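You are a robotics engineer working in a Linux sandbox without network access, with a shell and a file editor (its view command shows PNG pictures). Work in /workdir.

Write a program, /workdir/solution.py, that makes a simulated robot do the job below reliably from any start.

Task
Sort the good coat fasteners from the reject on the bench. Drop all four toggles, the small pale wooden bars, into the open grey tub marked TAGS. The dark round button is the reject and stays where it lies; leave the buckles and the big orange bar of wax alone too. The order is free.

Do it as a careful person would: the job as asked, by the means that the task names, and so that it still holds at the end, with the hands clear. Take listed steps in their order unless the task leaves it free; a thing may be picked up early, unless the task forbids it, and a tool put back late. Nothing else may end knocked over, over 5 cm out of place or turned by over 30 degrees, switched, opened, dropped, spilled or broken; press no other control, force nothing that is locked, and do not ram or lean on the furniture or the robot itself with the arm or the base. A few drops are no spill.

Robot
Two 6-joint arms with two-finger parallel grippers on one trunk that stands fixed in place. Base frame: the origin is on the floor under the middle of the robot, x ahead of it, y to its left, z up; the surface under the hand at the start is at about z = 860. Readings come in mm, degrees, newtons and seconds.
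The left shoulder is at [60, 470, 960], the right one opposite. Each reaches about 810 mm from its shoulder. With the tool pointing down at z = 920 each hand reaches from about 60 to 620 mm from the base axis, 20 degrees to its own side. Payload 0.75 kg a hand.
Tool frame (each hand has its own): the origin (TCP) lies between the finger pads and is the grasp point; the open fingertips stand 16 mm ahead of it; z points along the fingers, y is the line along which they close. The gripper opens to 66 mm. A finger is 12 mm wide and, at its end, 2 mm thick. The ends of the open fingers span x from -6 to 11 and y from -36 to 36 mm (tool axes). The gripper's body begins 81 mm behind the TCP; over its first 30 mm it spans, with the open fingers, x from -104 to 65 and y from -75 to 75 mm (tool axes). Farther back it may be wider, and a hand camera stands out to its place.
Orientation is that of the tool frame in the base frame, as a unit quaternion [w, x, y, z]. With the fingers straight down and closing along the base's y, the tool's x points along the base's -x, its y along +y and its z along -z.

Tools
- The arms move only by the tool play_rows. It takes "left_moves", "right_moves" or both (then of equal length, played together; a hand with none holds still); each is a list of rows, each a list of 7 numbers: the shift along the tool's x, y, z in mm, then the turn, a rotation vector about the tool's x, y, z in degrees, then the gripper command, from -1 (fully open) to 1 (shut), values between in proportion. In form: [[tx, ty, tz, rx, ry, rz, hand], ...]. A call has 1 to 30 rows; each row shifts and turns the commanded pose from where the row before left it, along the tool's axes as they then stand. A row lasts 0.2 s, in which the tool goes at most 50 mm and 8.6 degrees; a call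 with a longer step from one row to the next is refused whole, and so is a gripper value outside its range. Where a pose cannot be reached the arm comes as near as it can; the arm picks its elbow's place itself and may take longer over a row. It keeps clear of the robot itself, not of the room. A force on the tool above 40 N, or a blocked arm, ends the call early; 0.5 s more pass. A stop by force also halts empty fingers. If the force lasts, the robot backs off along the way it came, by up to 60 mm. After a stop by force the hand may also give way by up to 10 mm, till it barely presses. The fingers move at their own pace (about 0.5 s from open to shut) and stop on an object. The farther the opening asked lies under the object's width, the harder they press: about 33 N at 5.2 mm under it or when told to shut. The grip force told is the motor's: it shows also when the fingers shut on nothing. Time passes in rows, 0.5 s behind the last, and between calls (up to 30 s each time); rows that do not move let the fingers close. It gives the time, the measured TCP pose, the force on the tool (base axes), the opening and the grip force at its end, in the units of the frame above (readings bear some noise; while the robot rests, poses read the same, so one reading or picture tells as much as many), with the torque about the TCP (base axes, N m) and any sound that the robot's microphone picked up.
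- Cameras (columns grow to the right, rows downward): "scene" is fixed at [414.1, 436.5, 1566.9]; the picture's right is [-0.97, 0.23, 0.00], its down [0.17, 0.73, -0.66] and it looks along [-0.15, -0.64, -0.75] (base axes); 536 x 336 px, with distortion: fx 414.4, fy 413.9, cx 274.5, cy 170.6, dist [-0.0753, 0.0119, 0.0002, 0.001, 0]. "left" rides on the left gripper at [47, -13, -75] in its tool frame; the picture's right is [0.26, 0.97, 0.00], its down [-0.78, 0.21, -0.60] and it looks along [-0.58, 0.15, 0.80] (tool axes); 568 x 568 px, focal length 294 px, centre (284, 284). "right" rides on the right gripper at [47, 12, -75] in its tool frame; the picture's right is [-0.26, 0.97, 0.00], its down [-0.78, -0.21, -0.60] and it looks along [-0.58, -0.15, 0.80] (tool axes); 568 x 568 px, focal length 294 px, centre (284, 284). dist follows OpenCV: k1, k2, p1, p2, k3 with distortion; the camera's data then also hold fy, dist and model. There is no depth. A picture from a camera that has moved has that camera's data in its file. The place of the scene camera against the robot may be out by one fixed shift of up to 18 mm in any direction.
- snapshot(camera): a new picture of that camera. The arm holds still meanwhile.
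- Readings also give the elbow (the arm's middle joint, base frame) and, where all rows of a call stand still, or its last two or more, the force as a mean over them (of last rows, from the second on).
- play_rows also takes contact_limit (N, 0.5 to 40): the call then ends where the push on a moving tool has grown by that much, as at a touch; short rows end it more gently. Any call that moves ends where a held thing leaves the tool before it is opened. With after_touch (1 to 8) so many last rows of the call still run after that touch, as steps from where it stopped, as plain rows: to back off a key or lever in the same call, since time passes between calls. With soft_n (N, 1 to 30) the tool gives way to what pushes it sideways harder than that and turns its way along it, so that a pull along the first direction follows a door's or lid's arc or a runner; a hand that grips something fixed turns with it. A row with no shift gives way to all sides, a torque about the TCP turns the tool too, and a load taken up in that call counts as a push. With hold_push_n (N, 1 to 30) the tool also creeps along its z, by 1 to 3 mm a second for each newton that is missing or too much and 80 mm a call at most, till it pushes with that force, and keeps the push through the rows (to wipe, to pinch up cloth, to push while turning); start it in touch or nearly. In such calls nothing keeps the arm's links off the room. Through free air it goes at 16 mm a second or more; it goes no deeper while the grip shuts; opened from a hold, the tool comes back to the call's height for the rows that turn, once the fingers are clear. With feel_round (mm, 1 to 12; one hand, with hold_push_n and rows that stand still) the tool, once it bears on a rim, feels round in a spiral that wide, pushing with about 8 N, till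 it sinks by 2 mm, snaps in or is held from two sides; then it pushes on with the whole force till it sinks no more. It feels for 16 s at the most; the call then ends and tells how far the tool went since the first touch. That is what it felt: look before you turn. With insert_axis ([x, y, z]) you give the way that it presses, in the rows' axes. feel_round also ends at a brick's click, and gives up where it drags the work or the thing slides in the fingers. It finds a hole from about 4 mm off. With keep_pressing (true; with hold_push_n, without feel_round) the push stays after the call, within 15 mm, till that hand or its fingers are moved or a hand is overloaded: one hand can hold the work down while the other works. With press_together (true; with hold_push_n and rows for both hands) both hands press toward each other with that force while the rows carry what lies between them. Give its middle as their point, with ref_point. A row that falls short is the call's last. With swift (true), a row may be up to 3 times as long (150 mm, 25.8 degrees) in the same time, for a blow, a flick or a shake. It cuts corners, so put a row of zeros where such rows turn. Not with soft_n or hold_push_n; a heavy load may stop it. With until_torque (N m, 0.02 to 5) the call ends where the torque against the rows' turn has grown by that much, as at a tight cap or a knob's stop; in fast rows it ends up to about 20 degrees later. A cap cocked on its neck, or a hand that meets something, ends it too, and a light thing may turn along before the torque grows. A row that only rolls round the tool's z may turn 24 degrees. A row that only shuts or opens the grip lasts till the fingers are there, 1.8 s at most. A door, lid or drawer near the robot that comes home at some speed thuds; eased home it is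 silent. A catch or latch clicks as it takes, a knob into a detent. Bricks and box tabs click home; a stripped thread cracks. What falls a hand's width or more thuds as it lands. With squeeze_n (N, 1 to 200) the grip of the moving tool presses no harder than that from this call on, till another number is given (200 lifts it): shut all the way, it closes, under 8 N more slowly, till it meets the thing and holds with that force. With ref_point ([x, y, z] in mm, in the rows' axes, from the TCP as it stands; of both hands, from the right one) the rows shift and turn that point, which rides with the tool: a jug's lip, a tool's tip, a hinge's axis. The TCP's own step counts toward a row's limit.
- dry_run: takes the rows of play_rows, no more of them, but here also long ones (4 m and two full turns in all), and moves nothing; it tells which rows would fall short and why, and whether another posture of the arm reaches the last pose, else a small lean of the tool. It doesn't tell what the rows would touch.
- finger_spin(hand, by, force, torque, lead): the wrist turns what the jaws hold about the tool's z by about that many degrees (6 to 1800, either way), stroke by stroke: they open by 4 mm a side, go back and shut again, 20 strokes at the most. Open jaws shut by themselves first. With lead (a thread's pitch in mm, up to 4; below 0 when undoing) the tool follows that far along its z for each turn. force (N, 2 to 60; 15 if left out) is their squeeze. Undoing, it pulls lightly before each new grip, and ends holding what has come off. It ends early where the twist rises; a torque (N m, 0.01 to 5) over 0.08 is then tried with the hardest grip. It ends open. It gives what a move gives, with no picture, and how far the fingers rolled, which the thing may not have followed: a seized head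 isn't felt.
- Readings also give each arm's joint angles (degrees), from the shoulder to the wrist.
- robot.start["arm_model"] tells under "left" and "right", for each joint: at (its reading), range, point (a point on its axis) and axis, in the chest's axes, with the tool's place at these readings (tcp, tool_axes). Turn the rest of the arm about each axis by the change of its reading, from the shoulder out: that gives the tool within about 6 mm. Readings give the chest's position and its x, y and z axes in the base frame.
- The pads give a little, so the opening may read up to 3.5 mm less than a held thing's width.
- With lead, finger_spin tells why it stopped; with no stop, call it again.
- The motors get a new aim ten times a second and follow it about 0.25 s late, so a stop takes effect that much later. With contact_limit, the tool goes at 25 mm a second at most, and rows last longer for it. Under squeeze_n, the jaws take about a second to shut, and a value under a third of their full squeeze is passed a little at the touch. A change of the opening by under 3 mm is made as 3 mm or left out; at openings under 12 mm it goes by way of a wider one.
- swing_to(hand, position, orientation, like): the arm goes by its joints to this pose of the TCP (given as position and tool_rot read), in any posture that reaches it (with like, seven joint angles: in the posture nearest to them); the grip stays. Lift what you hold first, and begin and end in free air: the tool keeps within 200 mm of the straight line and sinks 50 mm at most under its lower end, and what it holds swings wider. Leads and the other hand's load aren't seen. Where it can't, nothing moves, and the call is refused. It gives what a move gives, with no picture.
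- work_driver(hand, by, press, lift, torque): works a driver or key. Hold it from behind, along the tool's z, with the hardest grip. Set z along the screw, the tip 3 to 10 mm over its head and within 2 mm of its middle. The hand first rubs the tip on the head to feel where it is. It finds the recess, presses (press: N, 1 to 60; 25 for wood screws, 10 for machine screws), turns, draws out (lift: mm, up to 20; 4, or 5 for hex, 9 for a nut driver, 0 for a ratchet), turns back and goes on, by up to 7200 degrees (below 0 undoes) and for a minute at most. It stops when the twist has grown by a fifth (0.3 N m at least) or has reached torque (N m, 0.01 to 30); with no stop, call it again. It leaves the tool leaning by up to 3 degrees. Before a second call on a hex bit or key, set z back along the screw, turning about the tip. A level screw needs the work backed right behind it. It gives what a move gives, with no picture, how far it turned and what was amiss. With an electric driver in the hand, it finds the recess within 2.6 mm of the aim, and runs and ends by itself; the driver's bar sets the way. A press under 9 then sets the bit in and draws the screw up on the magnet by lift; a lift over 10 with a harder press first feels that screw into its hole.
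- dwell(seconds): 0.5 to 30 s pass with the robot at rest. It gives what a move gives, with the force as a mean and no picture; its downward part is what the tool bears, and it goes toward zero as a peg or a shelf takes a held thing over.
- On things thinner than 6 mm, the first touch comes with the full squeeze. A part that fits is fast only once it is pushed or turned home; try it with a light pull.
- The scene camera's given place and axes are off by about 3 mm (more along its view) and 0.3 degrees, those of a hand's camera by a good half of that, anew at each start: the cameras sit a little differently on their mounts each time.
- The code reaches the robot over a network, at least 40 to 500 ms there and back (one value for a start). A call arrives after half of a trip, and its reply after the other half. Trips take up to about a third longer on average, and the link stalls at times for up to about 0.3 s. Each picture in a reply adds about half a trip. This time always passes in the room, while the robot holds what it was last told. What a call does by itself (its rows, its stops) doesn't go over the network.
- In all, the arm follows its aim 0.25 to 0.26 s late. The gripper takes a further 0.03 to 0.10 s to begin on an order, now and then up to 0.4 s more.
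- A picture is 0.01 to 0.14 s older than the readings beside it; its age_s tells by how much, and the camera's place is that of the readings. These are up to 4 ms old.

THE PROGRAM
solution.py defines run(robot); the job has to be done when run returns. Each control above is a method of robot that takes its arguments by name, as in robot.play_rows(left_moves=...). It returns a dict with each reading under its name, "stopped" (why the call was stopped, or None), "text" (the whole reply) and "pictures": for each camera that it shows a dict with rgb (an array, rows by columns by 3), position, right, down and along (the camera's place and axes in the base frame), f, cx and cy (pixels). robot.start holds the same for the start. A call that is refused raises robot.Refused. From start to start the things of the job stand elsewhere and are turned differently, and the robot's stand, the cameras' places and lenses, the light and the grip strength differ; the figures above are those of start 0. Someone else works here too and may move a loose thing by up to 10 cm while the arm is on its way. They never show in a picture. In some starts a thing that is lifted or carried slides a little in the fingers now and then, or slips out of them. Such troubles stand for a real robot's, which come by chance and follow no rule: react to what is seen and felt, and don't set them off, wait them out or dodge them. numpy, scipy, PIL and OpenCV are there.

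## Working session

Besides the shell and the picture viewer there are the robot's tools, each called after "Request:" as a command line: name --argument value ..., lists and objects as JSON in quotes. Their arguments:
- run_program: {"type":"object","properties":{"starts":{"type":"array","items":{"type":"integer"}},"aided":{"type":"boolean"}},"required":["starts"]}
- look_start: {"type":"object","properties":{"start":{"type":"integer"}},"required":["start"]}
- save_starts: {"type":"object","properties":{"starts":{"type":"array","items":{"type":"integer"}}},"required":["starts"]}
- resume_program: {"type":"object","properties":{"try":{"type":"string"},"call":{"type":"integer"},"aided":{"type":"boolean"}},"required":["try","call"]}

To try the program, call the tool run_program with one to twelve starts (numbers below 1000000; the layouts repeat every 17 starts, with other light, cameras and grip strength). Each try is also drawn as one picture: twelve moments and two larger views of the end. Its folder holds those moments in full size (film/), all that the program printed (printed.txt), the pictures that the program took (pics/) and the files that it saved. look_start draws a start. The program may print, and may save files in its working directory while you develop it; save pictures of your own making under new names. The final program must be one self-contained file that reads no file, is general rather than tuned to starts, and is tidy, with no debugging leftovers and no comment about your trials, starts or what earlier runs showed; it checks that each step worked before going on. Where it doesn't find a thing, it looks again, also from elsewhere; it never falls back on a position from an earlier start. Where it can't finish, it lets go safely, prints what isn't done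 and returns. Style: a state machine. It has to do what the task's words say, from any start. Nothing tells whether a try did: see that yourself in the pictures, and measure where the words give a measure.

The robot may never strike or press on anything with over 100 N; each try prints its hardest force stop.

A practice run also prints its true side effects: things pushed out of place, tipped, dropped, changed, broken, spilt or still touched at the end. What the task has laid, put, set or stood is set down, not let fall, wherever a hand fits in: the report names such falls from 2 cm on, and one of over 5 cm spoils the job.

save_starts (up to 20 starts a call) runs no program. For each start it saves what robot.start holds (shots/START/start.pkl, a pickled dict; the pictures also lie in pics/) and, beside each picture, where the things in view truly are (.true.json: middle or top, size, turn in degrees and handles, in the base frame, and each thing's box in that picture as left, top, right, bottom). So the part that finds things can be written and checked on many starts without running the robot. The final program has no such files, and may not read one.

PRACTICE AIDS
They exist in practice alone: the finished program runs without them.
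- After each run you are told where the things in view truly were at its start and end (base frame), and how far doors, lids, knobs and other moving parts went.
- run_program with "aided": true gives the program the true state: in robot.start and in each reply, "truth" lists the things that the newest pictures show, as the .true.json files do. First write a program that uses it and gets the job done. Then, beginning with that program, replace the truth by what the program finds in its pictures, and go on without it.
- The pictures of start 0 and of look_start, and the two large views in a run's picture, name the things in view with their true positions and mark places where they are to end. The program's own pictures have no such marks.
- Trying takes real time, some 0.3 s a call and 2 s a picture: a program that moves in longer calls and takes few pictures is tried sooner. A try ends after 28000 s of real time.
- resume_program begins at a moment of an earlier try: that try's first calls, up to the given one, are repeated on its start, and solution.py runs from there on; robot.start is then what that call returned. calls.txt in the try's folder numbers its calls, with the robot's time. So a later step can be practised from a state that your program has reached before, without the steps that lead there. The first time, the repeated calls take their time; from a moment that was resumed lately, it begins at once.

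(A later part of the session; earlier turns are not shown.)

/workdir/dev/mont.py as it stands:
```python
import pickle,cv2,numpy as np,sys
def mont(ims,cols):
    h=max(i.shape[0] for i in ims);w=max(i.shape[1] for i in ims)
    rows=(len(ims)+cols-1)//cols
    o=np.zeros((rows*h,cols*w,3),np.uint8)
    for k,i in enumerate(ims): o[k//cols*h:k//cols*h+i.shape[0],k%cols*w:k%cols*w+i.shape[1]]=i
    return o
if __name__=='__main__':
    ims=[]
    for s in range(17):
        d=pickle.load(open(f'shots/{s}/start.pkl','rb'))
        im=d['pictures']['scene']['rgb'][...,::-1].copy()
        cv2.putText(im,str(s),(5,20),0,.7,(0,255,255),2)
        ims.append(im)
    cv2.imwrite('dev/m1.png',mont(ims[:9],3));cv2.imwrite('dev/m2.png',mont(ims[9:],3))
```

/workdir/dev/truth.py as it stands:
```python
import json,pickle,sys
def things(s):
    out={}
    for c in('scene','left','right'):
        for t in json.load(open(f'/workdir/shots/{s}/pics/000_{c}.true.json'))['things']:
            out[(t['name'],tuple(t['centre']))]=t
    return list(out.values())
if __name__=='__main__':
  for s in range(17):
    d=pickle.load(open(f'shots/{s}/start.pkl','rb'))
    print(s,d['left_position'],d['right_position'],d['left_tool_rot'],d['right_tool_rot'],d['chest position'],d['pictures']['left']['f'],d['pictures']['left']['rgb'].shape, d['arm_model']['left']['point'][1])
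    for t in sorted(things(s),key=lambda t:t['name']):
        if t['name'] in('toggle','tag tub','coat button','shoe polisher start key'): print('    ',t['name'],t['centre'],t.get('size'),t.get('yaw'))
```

View /workdir/dev/m1.png

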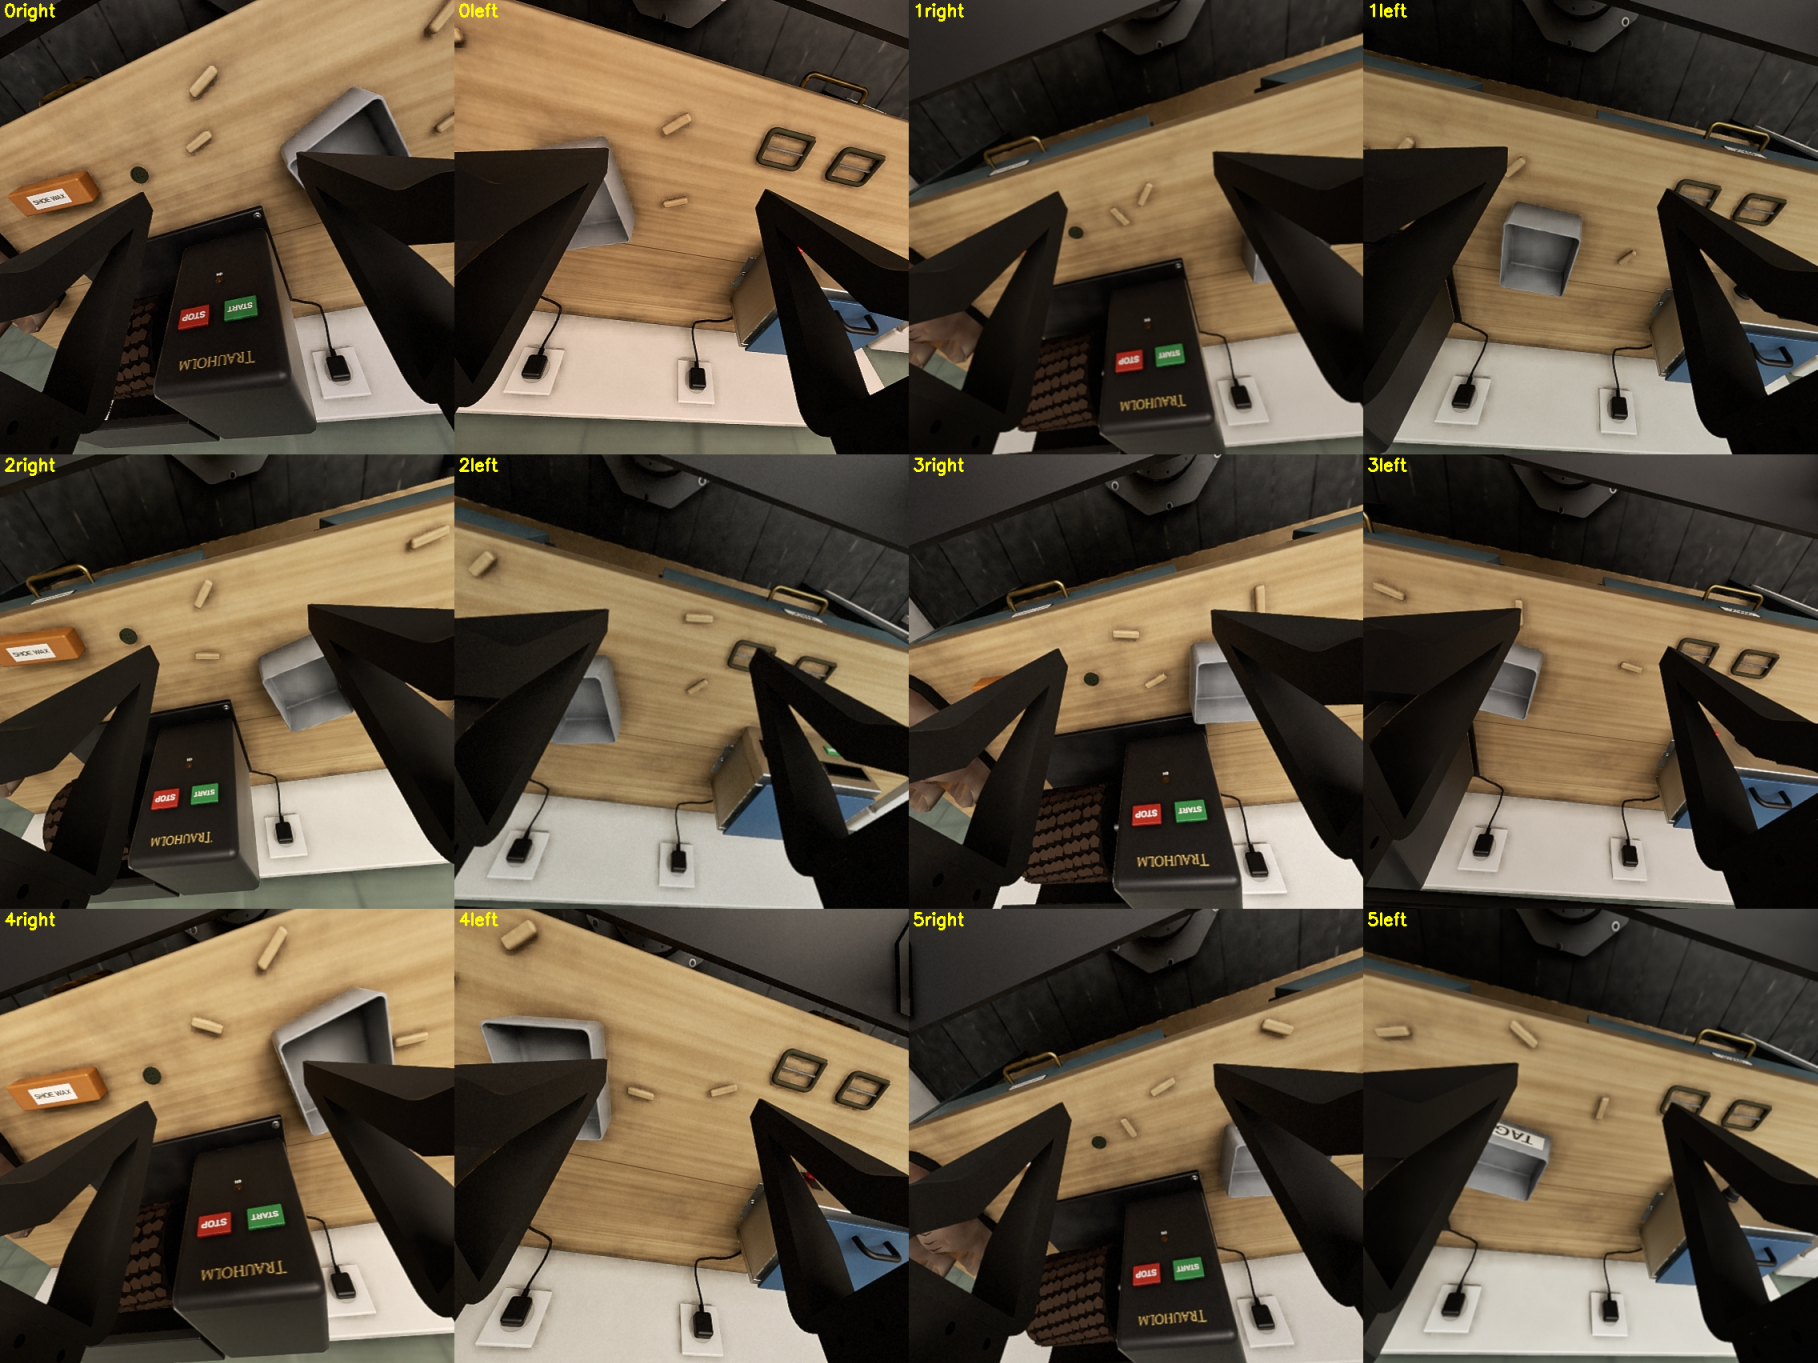

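```bash
cd /workdir; cat > dev/m.py <<'E'
from mont import *
ims=[]
for s in (0,4,10,12):
    d=pickle.load(open(f'shots/{s}/start.pkl','rb'))
    im=d['pictures']['scene']['rgb'][...,::-1].copy()
    im=(255*(im/255.)**.6).astype(np.uint8)
    ims.append(cv2.resize(im,None,fx=1.8,fy=1.8,interpolation=cv2.INTER_CUBIC))
cv2.imwrite(f'dev/m1.png',mont(ims,2))
for s in range(17):
    d=pickle.load(open(f'shots/{s}/start.pkl','rb'));p=d['pictures']['scene']
    print(s,p['position'],p['along'],p['f'],p['rgb'].shape)
E
python3 dev/m.py
```

```text
0 [ 414.1  436.5 1566.9] [-0.1517 -0.6397 -0.7535] 414.4 (336, 536, 3)
1 [ 308.3 -645.3 1418.3] [ 0.0195  0.846  -0.5329] 377.8 (336, 536, 3)
2 [ 534.5 -345.3 1653. ] [-0.2837  0.4696 -0.8361] 401.4 (336, 536, 3)
3 [ 562.  -324.4 1646.8] [-0.2996  0.4231 -0.8551] 424.6 (336, 536, 3)
4 [-211.   381.1 1543. ] [ 0.5638 -0.5311 -0.6325] 426.2 (336, 536, 3)
5 [ 519.  -481.8 1589.6] [-0.2505  0.5847 -0.7716] 393.9 (336, 536, 3)
6 [ 642.  -525.5 1940.2] [-0.3253  0.4574 -0.8276] 426.2 (336, 536, 3)
7 [-190.7  473.8 1481.4] [ 0.4935 -0.6679 -0.5571] 415.7 (336, 536, 3)
8 [  429.5 -1032.4  1550.3] [-0.0775  0.8919 -0.4456] 426.2 (336, 536, 3)
9 [-123.8 -432.3 1517.9] [ 0.4453  0.63   -0.6362] 426.2 (336, 536, 3)
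10 [ 472.4 -451.6 1650.7] [-0.206   0.5143 -0.8325] 394.0 (336, 536, 3)
11 [ 639.7 -561.6 1950.6] [-0.2822  0.4872 -0.8265] 426.2 (336, 536, 3)
12 [ 321.1  575.2 1443.2] [-0.0125 -0.8036 -0.595 ] 393.1 (336, 536, 3)
13 [ 519.4 -532.8 1567.4] [-0.2414  0.6246 -0.7427] 426.2 (336, 536, 3)
14 [ 517.2 -727.8 1535.8] [-0.2683  0.776  -0.5709] 426.2 (336, 536, 3)
15 [ 669.3 -865.2 2237.9] [-0.2867  0.5294 -0.7985] 426.2 (336, 536, 3)
16 [ 481.6  477.6 1638. ] [-0.1624 -0.5597 -0.8126] 408.9 (336, 536, 3)
```

View /workdir/dev/m1.png

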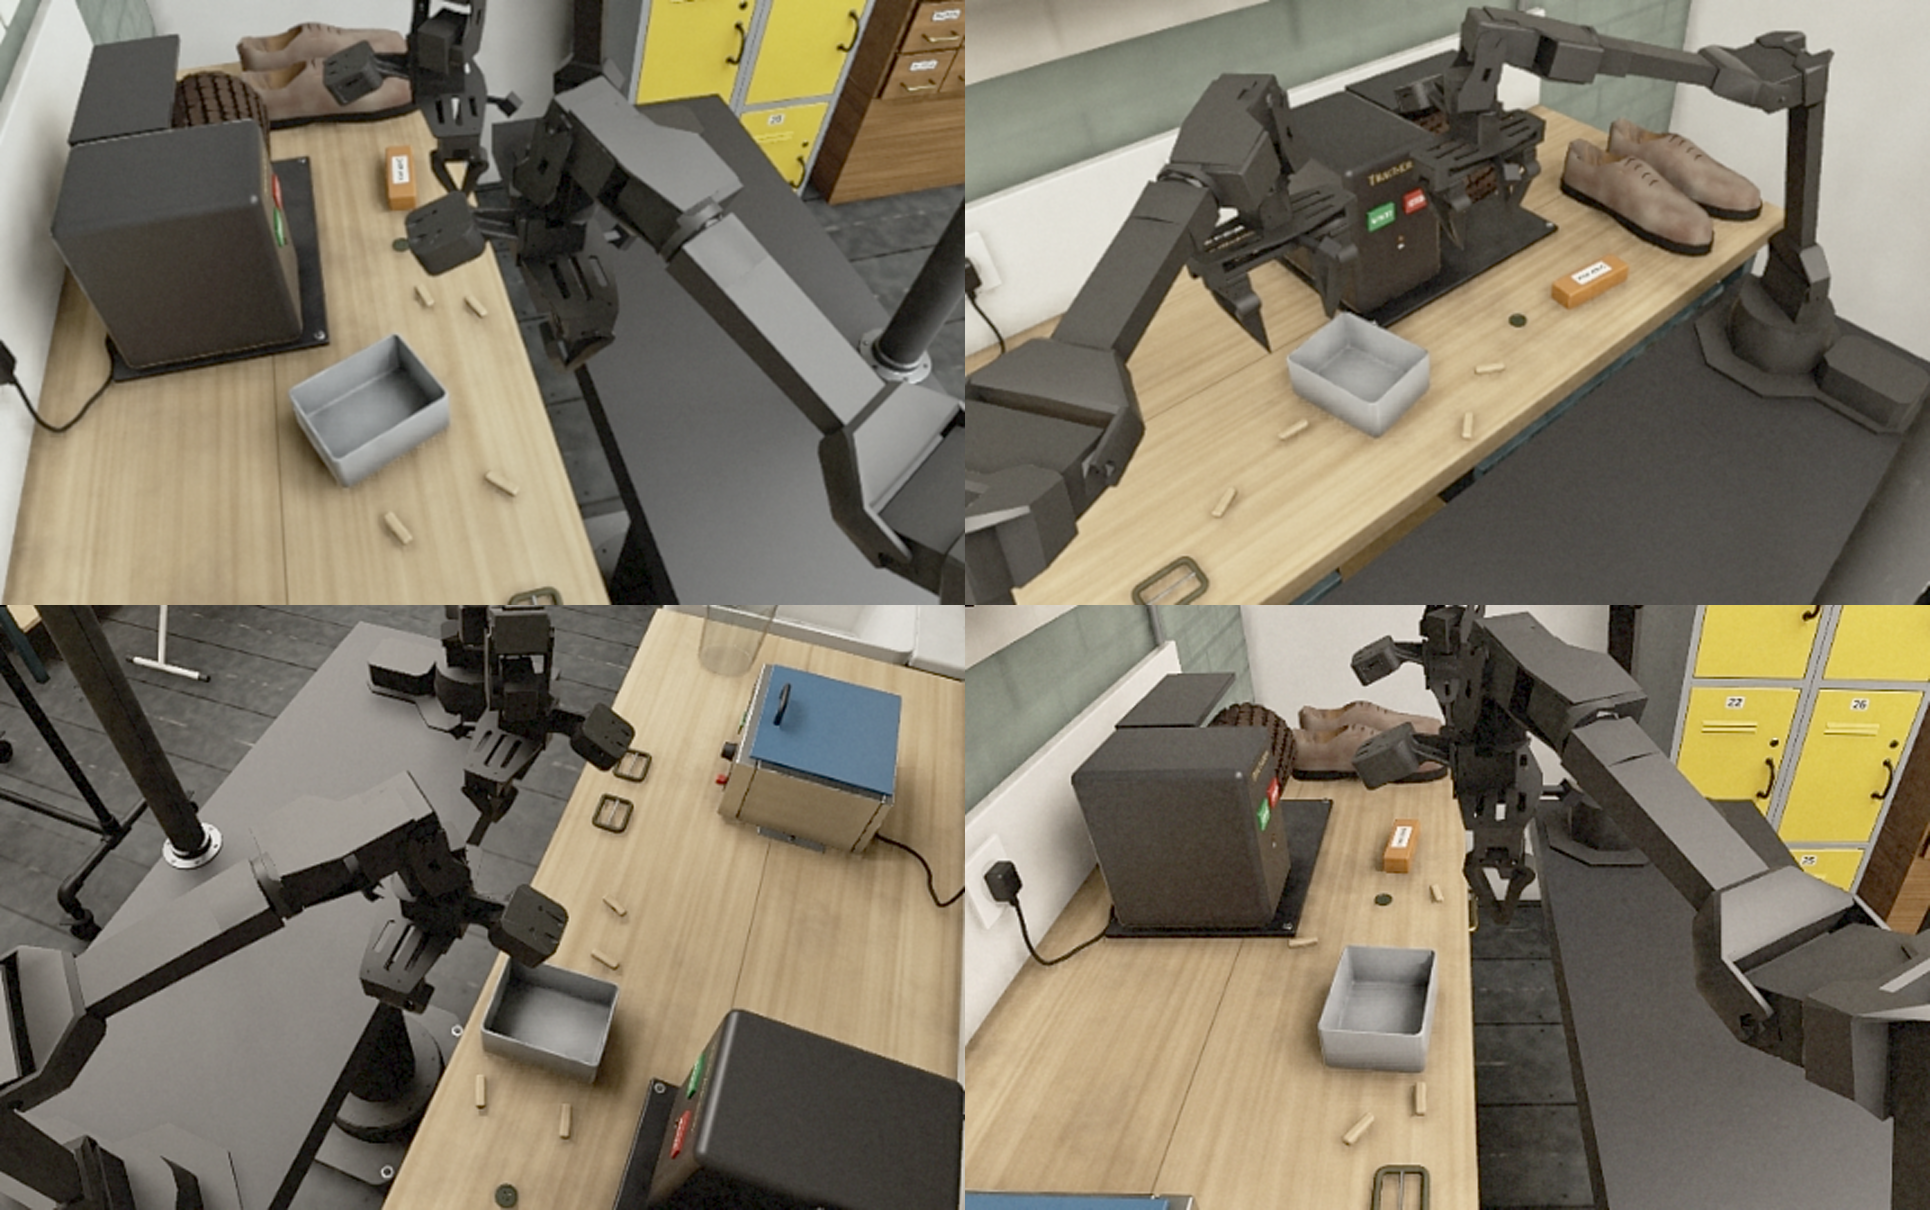

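```bash
cd /workdir; cat > dev/geo.py <<'E'
import numpy as np,cv2,pickle
from truth import things
def load(s): return pickle.load(open(f'/workdir/shots/{s}/start.pkl','rb'))
def proj(p,P):
    P=np.atleast_2d(P)-p['position']
    z=P@p['along'];x=P@p['right']/z;y=P@p['down']/z
    if 'dist' in p:
        k1,k2,p1,p2,k3=p['dist'];r=x*x+y*y;g=1+k1*r+k2*r*r+k3*r**3
        x,y=x*g+2*p1*x*y+p2*(r+2*x*x),y*g+p1*(r+2*y*y)+2*p2*x*y
    return np.c_[p['cx']+p['f']*x,p['cy']+p.get('fy',p['f'])*y]
def ray(p,uv):
    K=np.array([[p['f'],0,p['cx']],[0,p.get('fy',p['f']),p['cy']],[0,0,1]])
    n=cv2.undistortPoints(np.array(uv,float).reshape(-1,1,2),K,np.array(p.get('dist',np.zeros(5)))).reshape(-1,2)
    d=n[:,:1]*p['right']+n[:,1:]*p['down']+p['along']
    return d/np.linalg.norm(d,axis=1,keepdims=True)
def onz(p,uv,z):
    d=ray(p,uv);return p['position']+d*((z-p['position'][2])/d[:,2])[:,None]
def box(im,p,lo,hi,sc,col=(0,255,0)):
    c=np.array([[x,y,z] for x in(lo[0],hi[0]) for y in(lo[1],hi[1]) for z in(lo[2],hi[2])],float)
    for i in range(8):
        for b in(1,2,4):
            if not i&b:
                q=proj(p,np.linspace(c[i],c[i|b],10))*sc
                cv2.polylines(im,[np.int32(q*8)],False,col,1,cv2.LINE_AA,3)
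def key(s): return np.array([t for t in things(s) if t['name']=='shoe polisher start key'][0]['centre'])
E
cat > dev/m.py <<'E'
from geo import *
from mont import mont
# plate corners and body corners
d=load(12);p=d['pictures']['scene'];k=key(12)
f=lambda u,v:((u-965)/1.8,(v-605)/1.8)
print('plate',onz(p,[f(1297,935),f(1333,800),f(1104,935)],866)-k)
for z in(1070,1080,1090,1100):print(z,onz(p,[f(1240,770),f(1075,772),f(1266,727),f(1110,728)],z)-k)
print('foot',onz(p,[f(1272,922),f(1120,922)],868)-k)
d=load(0);p=d['pictures']['scene'];k=key(0)
f=lambda u,v:((u)/1.8,(v)/1.8)
print('plate',onz(p,[f(328,342),f(308,157),f(114,380)],866)-k)
for z in(1070,1080,1090,1100):print(z,onz(p,[f(262,200),f(52,235),f(256,120),f(70,145)],z)-k)
print('foot',onz(p,[f(302,333),f(130,366)],868)-k)
ims=[]
for s in (0,4,10,12,8,14):
    d=load(s);p=d['pictures']['scene'];k=key(s)
    im=p['rgb'][...,::-1].copy()
    im=(255*(im/255.)**.6).astype(np.uint8)
    im=cv2.resize(im,None,fx=1.7,fy=1.7,interpolation=cv2.INTER_CUBIC)
    box(im,p,k+[2,-110,-152],k+[182,50,70],1.7)
    box(im,p,k+[-28,-330,-160],k+[202,65,-152],1.7,(0,0,255))
    box(im,p,k+[2,-300,-110],k+[182,-110,60],1.7,(255,0,255))
    ims.append(im)
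cv2.imwrite(f'dev/m1.png',mont(ims,2))
E
python3 dev/m.py
```

```text
plate [[ -34.37368615   53.15666518 -154.        ]
 [ -32.78795127 -328.85004667 -154.        ]
 [ 227.54542112   49.77918756 -154.        ]]
1070 [[  21.47262937  -18.47832953   50.        ]
 [ 233.26028285  -22.4462557    50.        ]
 [  18.26264821 -157.96223036   50.        ]
 [ 244.9523145  -166.98505506   50.        ]]
1080 [[  14.54946138    3.05645958   60.        ]
 [ 220.66220453   -0.80514488   60.        ]
 [  11.42549258 -132.68993051   60.        ]
 [ 232.04094487 -141.47098606   60.        ]]
1090 [[   7.62629339   24.59124869   70.        ]
 [ 208.06412621   20.83596594   70.        ]
 [   4.58833695 -107.41763066   70.        ]
 [ 219.12957524 -115.95691706   70.        ]]
1100 [[  0.7031254   46.1260378   80.        ]
 [195.46604789  42.47707675  80.        ]
 [ -2.24881869 -82.14533081  80.        ]
 [206.21820561 -90.44284806  80.        ]]
foot [[   3.71885936   26.88940955 -152.        ]
 [ 214.55526814   23.82659651 -152.        ]]
plate [[ -27.6526761    59.64666845 -154.        ]
 [ -28.47363167 -310.79924475 -154.        ]
 [ 224.83325358   59.05403913 -154.        ]]
1070 [[   3.3944042    28.38640625   50.        ]
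 [ 212.95118062   30.00889491   50.        ]
 [   6.92667148 -117.22443656   50.        ]
 [ 217.19646199 -123.45666682   50.        ]]
1080 [[   1.43637634   40.82580238   60.        ]
 [ 206.77587008   42.41563883   60.        ]
 [   4.89755755 -101.85465519   60.        ]
 [ 210.93571613 -107.96146322   60.        ]]
1090 [[ -0.52165151  53.26519851  70.        ]
 [200.60055954  54.82238274  70.        ]
 [  2.86844361 -86.48487381  70.        ]
 [204.67497026 -92.46625962  70.        ]]
1100 [[ -2.47967937  65.70459464  80.        ]
 [194.425249    67.22912666  80.        ]
 [  0.83932968 -71.11509244  80.        ]
 [198.4142244  -76.97105602  80.        ]]
foot [[   1.90274451   40.01040622 -152.        ]
 [ 206.70937062   43.77629158 -152.        ]]
```

View /workdir/dev/m1.png

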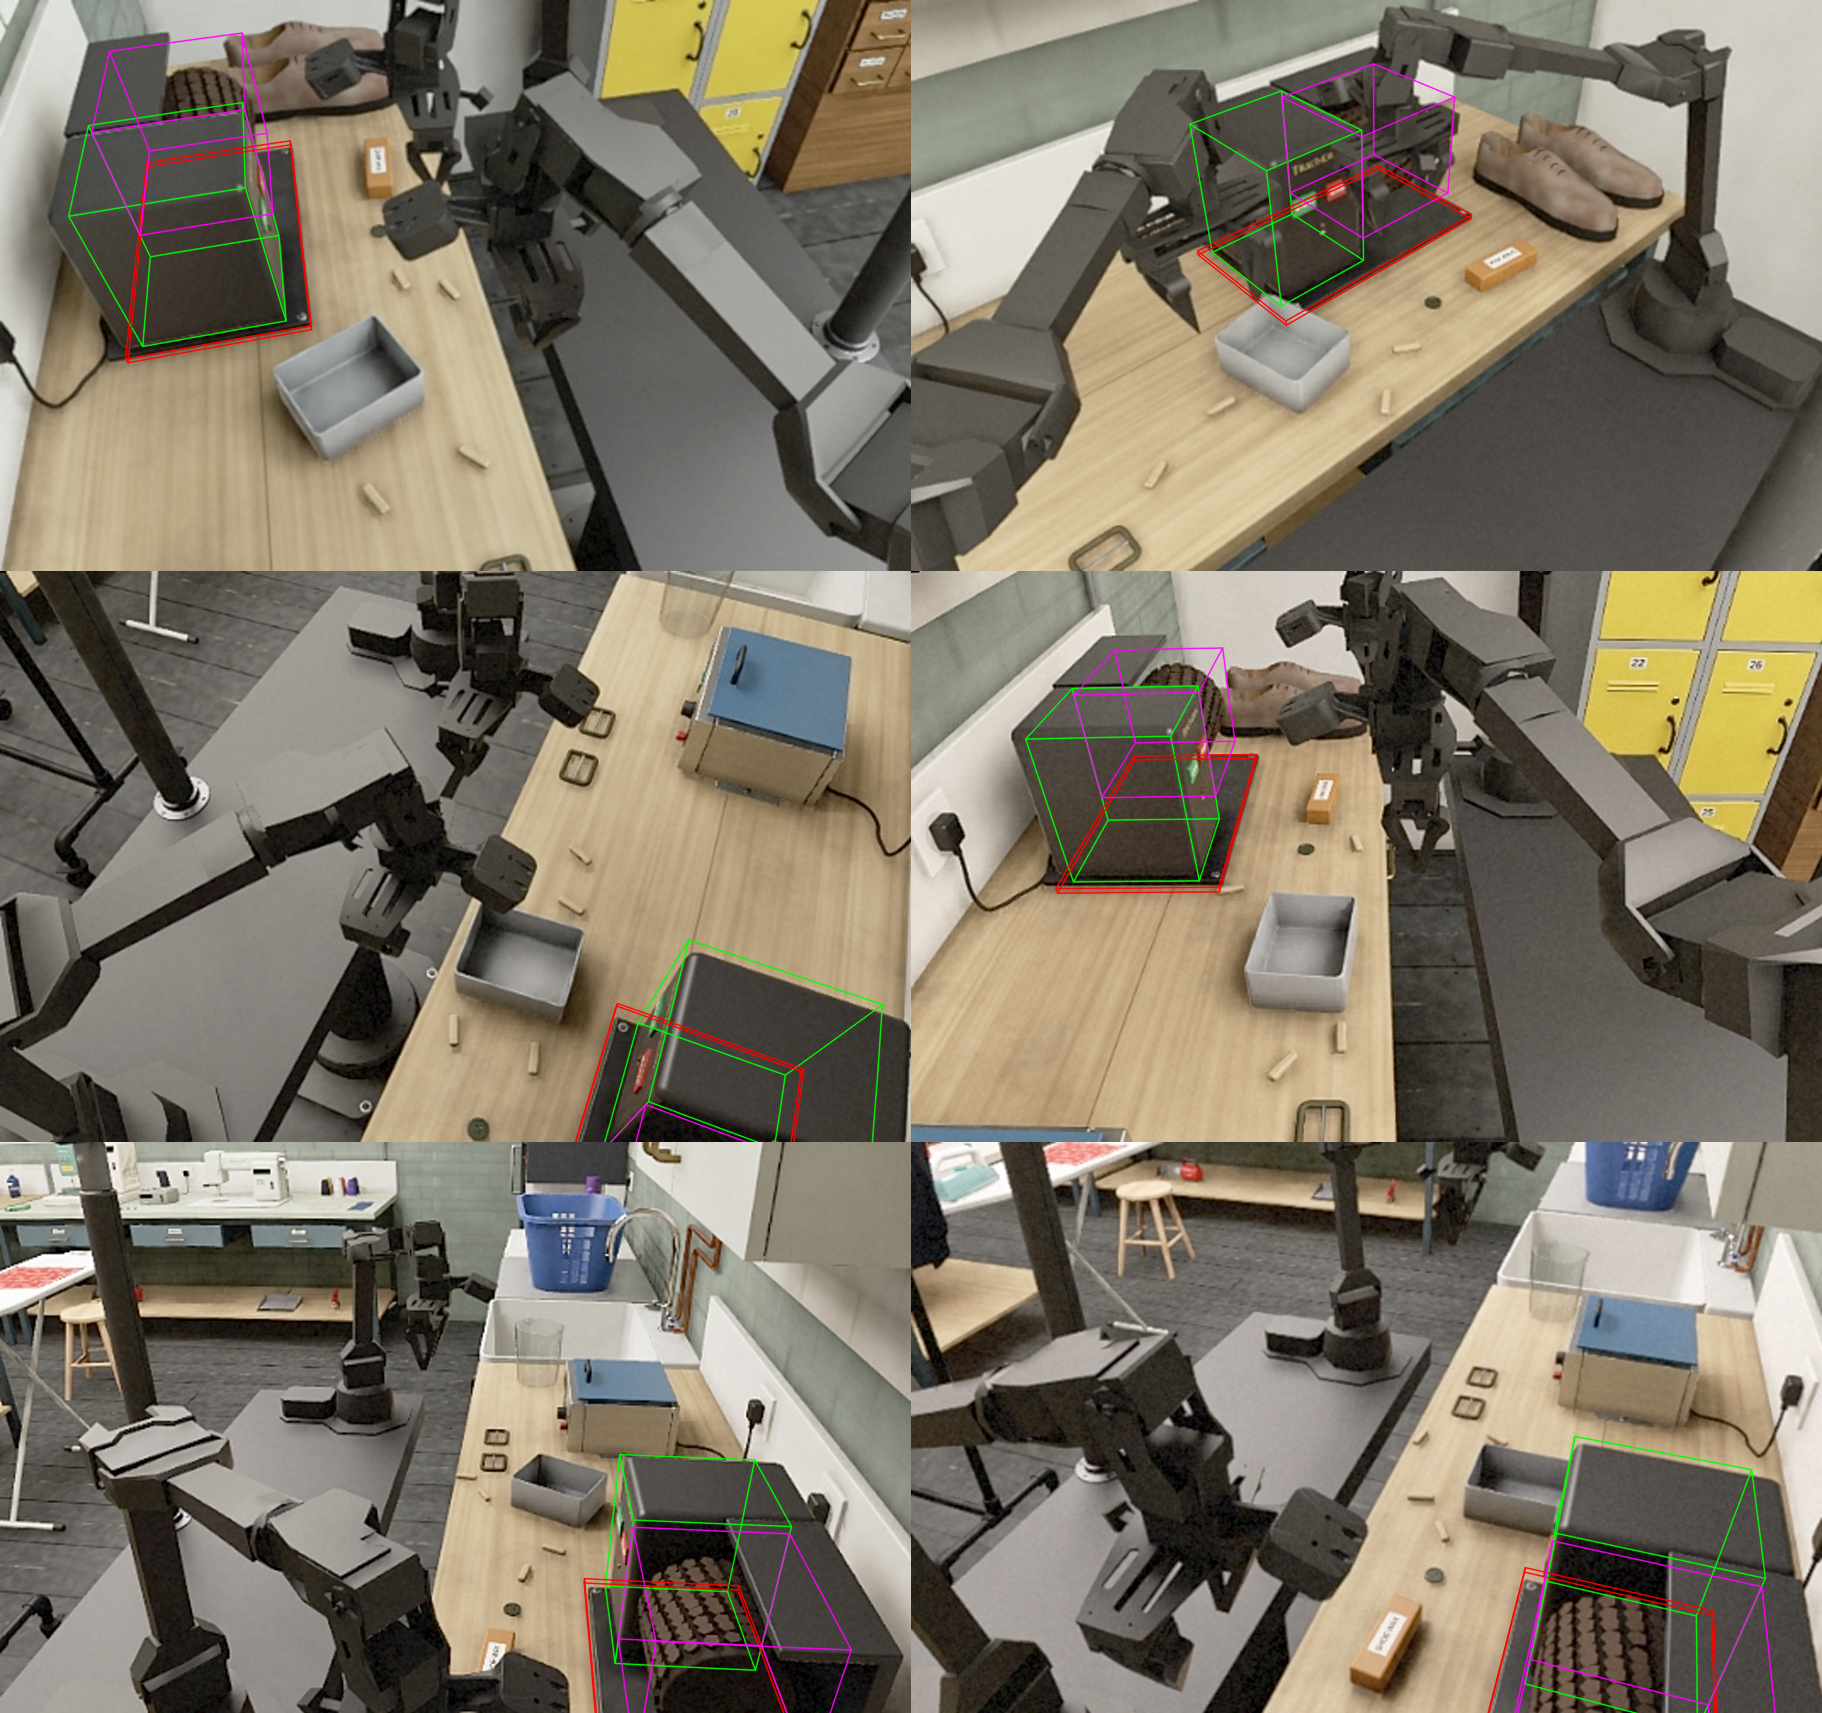

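```bash
cd /workdir; cat > solution.py <<'E'
import numpy as np, pickle
from scipy.spatial.transform import Rotation as Rot
DOWN=np.diag([-1.,1,-1])
def run(robot):
    st={'r':robot.start}; log=[]
    def pose(h):
        r=st['r'];q=r[h+'_tool_rot']
        return np.array(r[h+'_position'],float),Rot.from_quat([*q[1:],q[0]]).as_matrix()
    def move(h,p,R,g=-1):
        p0,R0=pose(h);p=np.array(p,float)
        w=Rot.from_matrix(R0.T@R).as_rotvec()
        n=int(max(1,np.ceil(np.linalg.norm(p-p0)/30),np.ceil(np.degrees(np.linalg.norm(w))/8)))
        rows=[]
        for i in range(n):
            Ri=R0@Rot.from_rotvec(w*i/n).as_matrix()
            rows.append([*(Ri.T@(p-p0)/n),*np.degrees(w/n),g])
        rows=[[float(x) for x in r] for r in rows]+[[0]*6+[g]]*2
        r=robot.play_rows(**{h+'_moves':rows});st['r']=r
        p1,R1=pose(h)
        print(h,p,'err',(p1-p).round(1),np.degrees(Rot.from_matrix(R1@R.T).as_rotvec()).round(1),r['stopped'],list(r['pictures']),r[h+'_force'],r['clock'],r[h+'_joint angles'])
        return r
    def snap(c):
        r=robot.snapshot(camera=c)
        log.append({**st['r'],**r,'cam':c})
        return r
    def ori(yaw,tx=0,ty=0): return Rot.from_rotvec(np.radians([tx,ty,0])).as_matrix()@Rot.from_euler('z',yaw,degrees=True).as_matrix()@DOWN
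    r=move('left',[280,380,1130],ori(0));print(r['text'])
    r=snap('left');print(r['text'],r.keys())
    for h,s in(('right',-1),('left',1)):
        for p,o in [([300,s*200,1150],(0,)),([380,s*200,1150],(0,)),([380,s*50,1150],(0,)),([300,s*50,1150],(0,)),([300,0,1050],(0,)),([300,s*100,1050],(0,)),([300,s*100,1050],(45,)),([300,s*100,1050],(-45,)),([330,s*100,1050],(0,0,-20)),([330,s*100,1050],(s*80,)),([330,s*100,1050],(s*0,)),([330,s*100,1050],(-s*80,)),([330,s*100,1000],(0,)),([300,s*150,950],(0,))]:
            move(h,p,ori(*o));snap(h)
        move(h,[300,s*150,1100],ori(0));snap('scene')
        move(h,[280,s*380,1130],ori(0))
    snap('scene')
    pickle.dump((robot.start,log),open('log.pkl','wb'))
E
```

```text
(no output)
```

Request:
run_program --starts '[0,2]' --aided true

```text
start 0: the program ran to its end; ended at 81 s after 65 calls; force stops 0; side effects: none; picture: runs/002_start0/film.png
truly, at the start (base frame, mm): toggle middle [355.0, -213.0, 865.0], turned 106.0 degrees; tag tub middle [442.0, -39.0, 890.0], turned 23.0 degrees; toggle middle [295.0, -180.0, 865.0], turned -68.0 degrees; toggle middle [321.0, 69.0, 865.0], turned 132.0 degrees; toggle middle [436.0, 94.0, 865.0], turned -63.0 degrees; shoe polisher start key middle [508.0, -210.0, 1020.0], slid to -0.0 (shut 0.0, open 2.0); shoe polisher stop key middle [508.0, -270.0, 1020.0], slid to -0.0 (shut 0.0, open 2.0); belt buckle middle [321.0, 220.0, 864.0], turned -90.0 degrees; coat button middle [370.0, -315.0, 863.0], turned -90.0 degrees; belt buckle middle [321.0, 330.0, 864.0], turned -90.0 degrees; bar of shoe wax middle [350.0, -445.0, 875.0], turned -6.0 degrees; shoe polisher brush middle [590.0, -420.0, 995.0], turned to 0.0 degrees (shut 0.0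, open 360.0)
truly, at the end (base frame, mm): toggle middle [355.0, -213.0, 865.0], turned 106.0 degrees; tag tub middle [442.0, -39.0, 890.0], turned 23.0 degrees; toggle middle [295.0, -180.0, 865.0], turned -68.0 degrees; toggle middle [321.0, 69.0, 865.0], turned 132.0 degrees; toggle middle [436.0, 94.0, 865.0], turned -63.0 degrees; bar of shoe wax middle [350.0, -445.0, 875.0], turned -6.0 degrees; belt buckle middle [321.0, 330.0, 864.0], turned -90.0 degrees; shoe polisher stop key middle [508.0, -270.0, 1020.0], slid to -0.0 (shut 0.0, open 2.0); ultrasonic cleaner timer dial middle [455.0, 370.0, 907.0], turned to 0.0 degrees (shut 0.0, open 70.0); coat button middle [370.0, -315.0, 863.0], turned -90.0 degrees; shoe polisher start key middle [508.0, -210.0, 1020.0], slid to -0.0 (shut 0.0, open 2.0); ultrasonic cleaner start key middle [464.0, 460.0, 893.0], slid to -0.0 (shut 0.0, open 2.0); belt buckle middle [321.0, 220.0, 864.0], turned -90.0 degrees; ultrasonic cleaner lid middle [575.0, 400.0, 977.0], turned to -0.0 degrees (shut 0.0, open 100.0); shoe polisher brush middle [590.0, -420.0, 995.0], turned to 0.0 degrees (shut 0.0, open 360.0); leather shoe middle [430.0, -668.0, 906.0], turned -90.0 degrees
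truly, parts that move: shoe polisher start key slides from 0 (shut) to 2 (open) mm: -0 at the start, -0 to -0 on the way, -0 at the end; shoe polisher stop key slides from 0 (shut) to 2 (open) mm: -0 at the start, -0 to -0 on the way, -0 at the end; shoe polisher brush turns from 0 (shut) to 360 (open) degrees: 0 at the start, 0 to 0 on the way, 0 at the end; ultrasonic cleaner lid turns from 0 (shut) to 100 (open) degrees: -0 at the start, -0 to -0 on the way, -0 at the end; ultrasonic cleaner timer dial turns from 0 (shut) to 70 (open) degrees: 0 at the start, 0 to 0 on the way, 0 at the end; ultrasonic cleaner power switch slides from 0 (shut) to 16 (open) mm: -0 at the start, -0 to -0 on the way, -0 at the end; ultrasonic cleaner start key slides from 0 (shut) to 2 (open) mm: -0 at the start, -0 to -0 on the way, -0 at the end; shoe care bench wax drawer slides from 0 (shut) to 300 (open) mm: 0 at the start, 0 to 0 on the way, 0 at the end
0, 1.1] 36.8 [53.5, 12.1, 0.0, 97.5, 0.0, 71.8, 53.6]
right [ 300. -150. 1100.] err [-0.3 -4.1 -2.3] [-0.1  0.2 -0.3] None [] [0.0, -0.5, -5.6] 39.2 [52.7, 8.1, 0.0, 72.5, 0.1, 99.6, 53.1]
right [ 280. -380. 1130.] err [ 2.5 -0.8  3.3] [ 1.5 -0.3 -0.3] None [] [11.8, 5.8, 8.1] 41.9 [20.8, -21.5, 0.0, 97.6, 1.3, 103.0, 21.4]
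left [ 300.  200. 1150.] err [-2.4  2.   2. ] [ 0.  -0.2 -0.2] None [] [-9.6, 12.4, -14.2] 44.3 [48.5, 2.6, 0.0, 69.0, -0.1, 108.3, 48.3]
left [ 380.  200. 1150.] err [ 0.  -2.3 -0.5] [ 0.1 -0.1 -0.1] None [] [-17.4, 13.5, -16.6] 46.0 [40.5, 17.2, 0.0, 49.1, -0.1, 113.7, 40.3]
left [ 380.   50. 1150.] err [ 1.9 87.8 -0.6] [ 0.  -0.1  0. ] None [] [-6.8, 7.7, -6.2] 47.4 [45.9, 34.6, 0.0, 19.5, 0.0, 125.9, 45.9]
left [ 300.   50. 1150.] err [46.5 53.  -2.5] [-0.1 -0.3 -0.1] None [] [3.5, -2.5, 4.8] 48.8 [52.1, 36.0, 0.0, 17.2, -0.1, 126.5, 51.9]
left [ 300.    0. 1050.] err [ 2.3 -0.5 -0.8] [ 0.1 -0.2  0.2] None [] [-11.4, 22.3, -10.4] 50.9 [62.8, 44.8, 0.0, 22.1, -0.3, 113.2, 62.9]
left [ 300.  100. 1050.] err [  1.1  -3.2 -10.7] [1.3 1.  0.1] None [] [11.1, -19.6, 6.1] 52.9 [57.1, 18.1, 0.0, 69.5, 0.2, 94.0, 57.1]
left [ 300.  100. 1050.] err [-1.2  0.5  0.2] [-0.3  0.  -0.3] None [] [11.6, -18.5, 6.8] 55.2 [57.0, 16.0, 0.0, 70.7, 0.2, 93.1, 101.6]
left [ 300.  100. 1050.] err [-0.4  1.4  0.5] [-0.3 -0.1  0.5] None [] [9.4, -13.0, 4.4] 58.8 [56.9, 15.9, 0.0, 70.7, 0.1, 93.2, 12.4]
left [ 330.  100. 1050.] err [ 0.4 -1.  -0.7] [ 0.   0.1 -0.2] None [] [9.9, -17.0, 6.2] 61.3 [61.4, 12.4, 0.0, 78.1, -17.7, 80.2, 62.7]
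left [ 330.  100. 1050.] err [-2.7  3.5 11.5] [-1.1 -0.8 -0.2] None [] [-6.5, 7.7, -5.2] 64.6 [53.9, 18.4, 0.0, 64.8, 0.0, 95.4, 133.7]
left [ 330.  100. 1050.] err [0.2 0.  0.8] [-0.1  0.1  0.5] None [] [-0.8, 1.3, 2.3] 67.8 [53.8, 20.2, 0.0, 64.1, 0.2, 95.7, 54.2]
left [ 330.  100. 1050.] err [ 1.2  0.1 -0.8] [0.2 0.  0.2] None [] [-2.9, 3.8, -0.4] 71.1 [53.8, 20.4, 0.0, 64.1, -0.1, 95.7, -26.1]
left [ 330.  100. 1000.] err [ 1.  -1.2 -0.4] [ 0.  -0.1 -0.6] None [] [6.0, -6.4, 6.4] 74.2 [53.9, 20.4, 0.0, 73.6, -0.1, 86.0, 53.3]
left [300. 150. 950.] err [-2.1 -0.8 -9.1] [ 1.3  0.8 -0.1] None [] [9.5, -15.4, 0.4] 76.0 [53.5, 12.3, 0.0, 97.1, -0.1, 72.2, 53.3]
left [ 300.  150. 1100.] err [-0.7  3.4  1.5] [-0.2  0.   0.2] None [] [-2.6, 2.4, -4.7] 78.3 [52.9, 8.1, 0.0, 71.8, 0.1, 99.9, 53.0]
left [ 280.  380. 1130.] err [ 1.9 -1.1  0.9] [-1.3 -0.3  0.1] None [] [9.8, -5.6, 8.7] 81.0 [21.4, -21.5, 0.0, 98.1, 1.2, 102.7, 21.7]

start 2: the program ran to its end; ended at 86 s after 65 calls; force stops 0; side effects: none; picture: runs/002_start2/film.png
truly, at the start (base frame, mm): toggle middle [427.0, -125.0, 865.0], turned 76.0 degrees; tag tub middle [504.0, 21.0, 890.0], turned 16.0 degrees; toggle middle [332.0, -104.0, 865.0], turned 138.0 degrees; toggle middle [445.0, 205.0, 865.0], turned 144.0 degrees; toggle middle [329.0, 170.0, 865.0], turned 101.0 degrees; belt buckle middle [371.0, 270.0, 864.0], turned -90.0 degrees; shoe polisher start key middle [558.0, -160.0, 1020.0], slid to -0.0 (shut 0.0, open 2.0); coat button middle [367.0, -230.0, 863.0], turned -90.0 degrees; shoe polisher stop key middle [558.0, -220.0, 1020.0], slid to -0.0 (shut 0.0, open 2.0); belt buckle middle [371.0, 380.0, 864.0], turned -90.0 degrees; bar of shoe wax middle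 [347.0, -360.0, 875.0], turned -6.0 degrees; ultrasonic cleaner power switch middle [506.0, 355.0, 907.0], slid to -0.0 (shut 0.0, open 16.0); ultrasonic cleaner timer dial middle [505.0, 420.0, 907.0], turned to 0.0 degrees (shut 0.0, open 70.0)
truly, at the end (base frame, mm): toggle middle [427.0, -125.0, 865.0], turned 76.0 degrees; tag tub middle [504.0, 21.0, 890.0], turned 16.0 degrees; toggle middle [332.0, -104.0, 865.0], turned 138.0 degrees; toggle middle [445.0, 205.0, 865.0], turned 144.0 degrees; toggle middle [329.0, 170.0, 865.0], turned 101.0 degrees; bar of shoe wax middle [347.0, -360.0, 875.0], turned -6.0 degrees; belt buckle middle [371.0, 380.0, 864.0], turned -90.0 degrees; belt buckle middle [371.0, 270.0, 864.0], turned -90.0 degrees; ultrasonic cleaner power switch middle [506.0, 355.0, 907.0], slid to -0.0 (shut 0.0, open 16.0); ultrasonic cleaner timer dial middle [505.0, 420.0, 907.0], turned to 0.0 degrees (shut 0.0, open 70.0); coat button middle [367.0, -230.0, 863.0], turned -90.0 degrees; shoe polisher stop key middle [558.0, -220.0, 1020.0], slid to -0.0 (shut 0.0, open 2.0); shoe polisher start key middle [558.0, -160.0, 1020.0], slid to -0.0 (shut 0.0, open 2.0); shoe polisher brush middle [640.0, -370.0, 995.0], turned to 0.0 degrees (shut 0.0, open 360.0); ultrasonic cleaner lid middle [625.0, 450.0, 977.0], turned to -0.0 degrees (shut 0.0, open 100.0); leather shoe middle [480.0, -618.0, 906.0], turned -90.0 degrees
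truly, parts that move: shoe polisher start key slides from 0 (shut) to 2 (open) mm: -0 at the start, -0 to -0 on the way, -0 at the end; shoe polisher stop key slides from 0 (shut) to 2 (open) mm: -0 at the start, -0 to -0 on the way, -0 at the end; ultrasonic cleaner power switch slides from 0 (shut) to 16 (open) mm: -0 at the start, -0 to -0 on the way, -0 at the end; ultrasonic cleaner timer dial turns from 0 (shut) to 70 (open) degrees: 0 at the start, 0 to 0 on the way, 0 at the end; ultrasonic cleaner start key slides from 0 (shut) to 2 (open) mm: -0 at the start, -0 to -0 on the way, -0 at the end; ultrasonic cleaner lid turns from 0 (shut) to 100 (open) degrees: -0 at the start, -0 to -0 on the way, -0 at the end; shoe polisher brush turns from 0 (shut) to 360 (open) degrees: 0 at the start, 0 to 0 on the way, 0 at the end; shoe care bench brushes drawer slides from 0 (shut) to 300 (open) mm: 0 at the start, 0 to 0 on the way, 0 at the end
, 0.8] 38.8 [53.2, 12.5, 0.0, 97.0, 0.4, 72.4, 53.1]
right [ 300. -150. 1100.] err [-1.  -1.5 -2.5] [-0.2 -0.2 -0.3] None [] [-2.9, -3.9, -10.2] 41.2 [53.3, 8.4, 0.0, 72.3, -0.2, 99.5, 53.5]
right [ 280. -380. 1130.] err [ 3.  -0.9  2.3] [ 1.4 -0.6 -0.1] None [] [11.2, 6.9, 8.8] 44.1 [20.9, -21.6, 0.0, 97.9, 1.2, 102.7, 21.2]
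left [ 300.  200. 1150.] err [-3.3  1.9  2.2] [-0.3 -0.3 -0.3] None [] [-8.4, 10.8, -10.9] 46.5 [48.6, 2.2, 0.0, 69.4, 0.0, 107.9, 48.2]
left [ 380.  200. 1150.] err [-1.1 -0.4  0. ] [ 0.1 -0.1  0. ] None [] [-16.1, 12.0, -14.1] 48.4 [40.4, 16.6, 0.0, 50.0, -0.2, 113.5, 40.3]
left [ 380.   50. 1150.] err [ 1.4 89.6 -0.5] [0.2 0.  0. ] None [] [-12.9, 15.6, -12.5] 49.9 [45.8, 33.8, 0.0, 21.0, -0.1, 125.4, 45.7]
left [ 300.   50. 1150.] err [57.7 61.6 -7.8] [ 0.6  0.3 -0.2] None [] [9.7, -10.7, 8.0] 51.2 [50.3, 35.4, 0.0, 19.6, -0.1, 125.7, 50.0]
left [ 300.    0. 1050.] err [-0.7  0.8  6. ] [-0.3 -0.5  0.3] None [] [-7.5, 15.6, -5.9] 53.6 [63.1, 43.5, 0.0, 23.0, -0.3, 112.9, 63.2]
left [ 300.  100. 1050.] err [  1.9  -5.4 -11.9] [ 1.1  0.3 -0.1] None [] [10.7, -17.8, 6.3] 55.7 [57.3, 18.3, 0.0, 69.4, -0.3, 93.4, 57.2]
left [ 300.  100. 1050.] err [-0.9  1.7 -1. ] [-0.   0.1 -0.4] None [] [10.4, -16.9, 5.8] 58.2 [57.0, 15.9, 0.0, 70.8, 0.1, 93.3, 101.5]
left [ 300.  100. 1050.] err [0.5 2.6 3. ] [-0.3 -0.1  0.5] None [] [-0.1, -1.5, -3.3] 61.9 [56.8, 15.7, 0.0, 70.4, 0.1, 93.5, 12.2]
left [ 330.  100. 1050.] err [-0.5  0.2 -3.7] [0.2 0.3 0.2] None [] [9.6, -15.3, 5.2] 64.6 [61.4, 12.3, 0.0, 78.8, -17.6, 79.8, 63.2]
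left [ 330.  100. 1050.] err [-1.3  0.8 11.1] [-1.1 -0.9 -0.3] None [] [-10.2, 13.3, -9.0] 68.1 [54.0, 19.0, 0.0, 64.0, 0.0, 95.5, 133.7]
left [ 330.  100. 1050.] err [1.1 1.  4. ] [-0.6 -0.2  0.2] None [] [-0.1, -0.6, 4.0] 71.3 [53.7, 19.8, 0.0, 64.2, 0.1, 95.5, 53.9]
left [ 330.  100. 1050.] err [ 0.6  0.8 -1.8] [0.2 0.  0.4] None [] [-7.5, 10.2, -4.1] 74.8 [53.8, 20.3, 0.0, 64.5, -0.1, 95.4, -25.9]
left [ 330.  100. 1000.] err [-0.4 -1.2 -2.5] [ 0.3  0.  -0.5] None [] [1.1, -1.2, 3.0] 78.1 [54.1, 20.4, 0.0, 74.0, -0.1, 85.9, 53.6]
left [300. 150. 950.] err [ 0.4  0.  -9.1] [ 1.1  0.9 -0.1] None [] [9.4, -13.8, 0.2] 80.0 [53.1, 12.3, 0.0, 97.1, 0.1, 71.9, 52.9]
left [ 300.  150. 1100.] err [1.  2.6 2.5] [-0.5 -0.2 -0.1] None [] [-2.8, 4.2, -7.3] 82.5 [52.7, 8.2, 0.0, 71.5, 0.2, 99.8, 52.6]
left [ 280.  380. 1130.] err [-2.5  0.4  2.9] [-1.1 -0.2  0.3] None [] [9.7, -5.5, 7.6] 85.3 [21.6, -22.2, 0.0, 98.2, 1.0, 103.3, 22.2]
```

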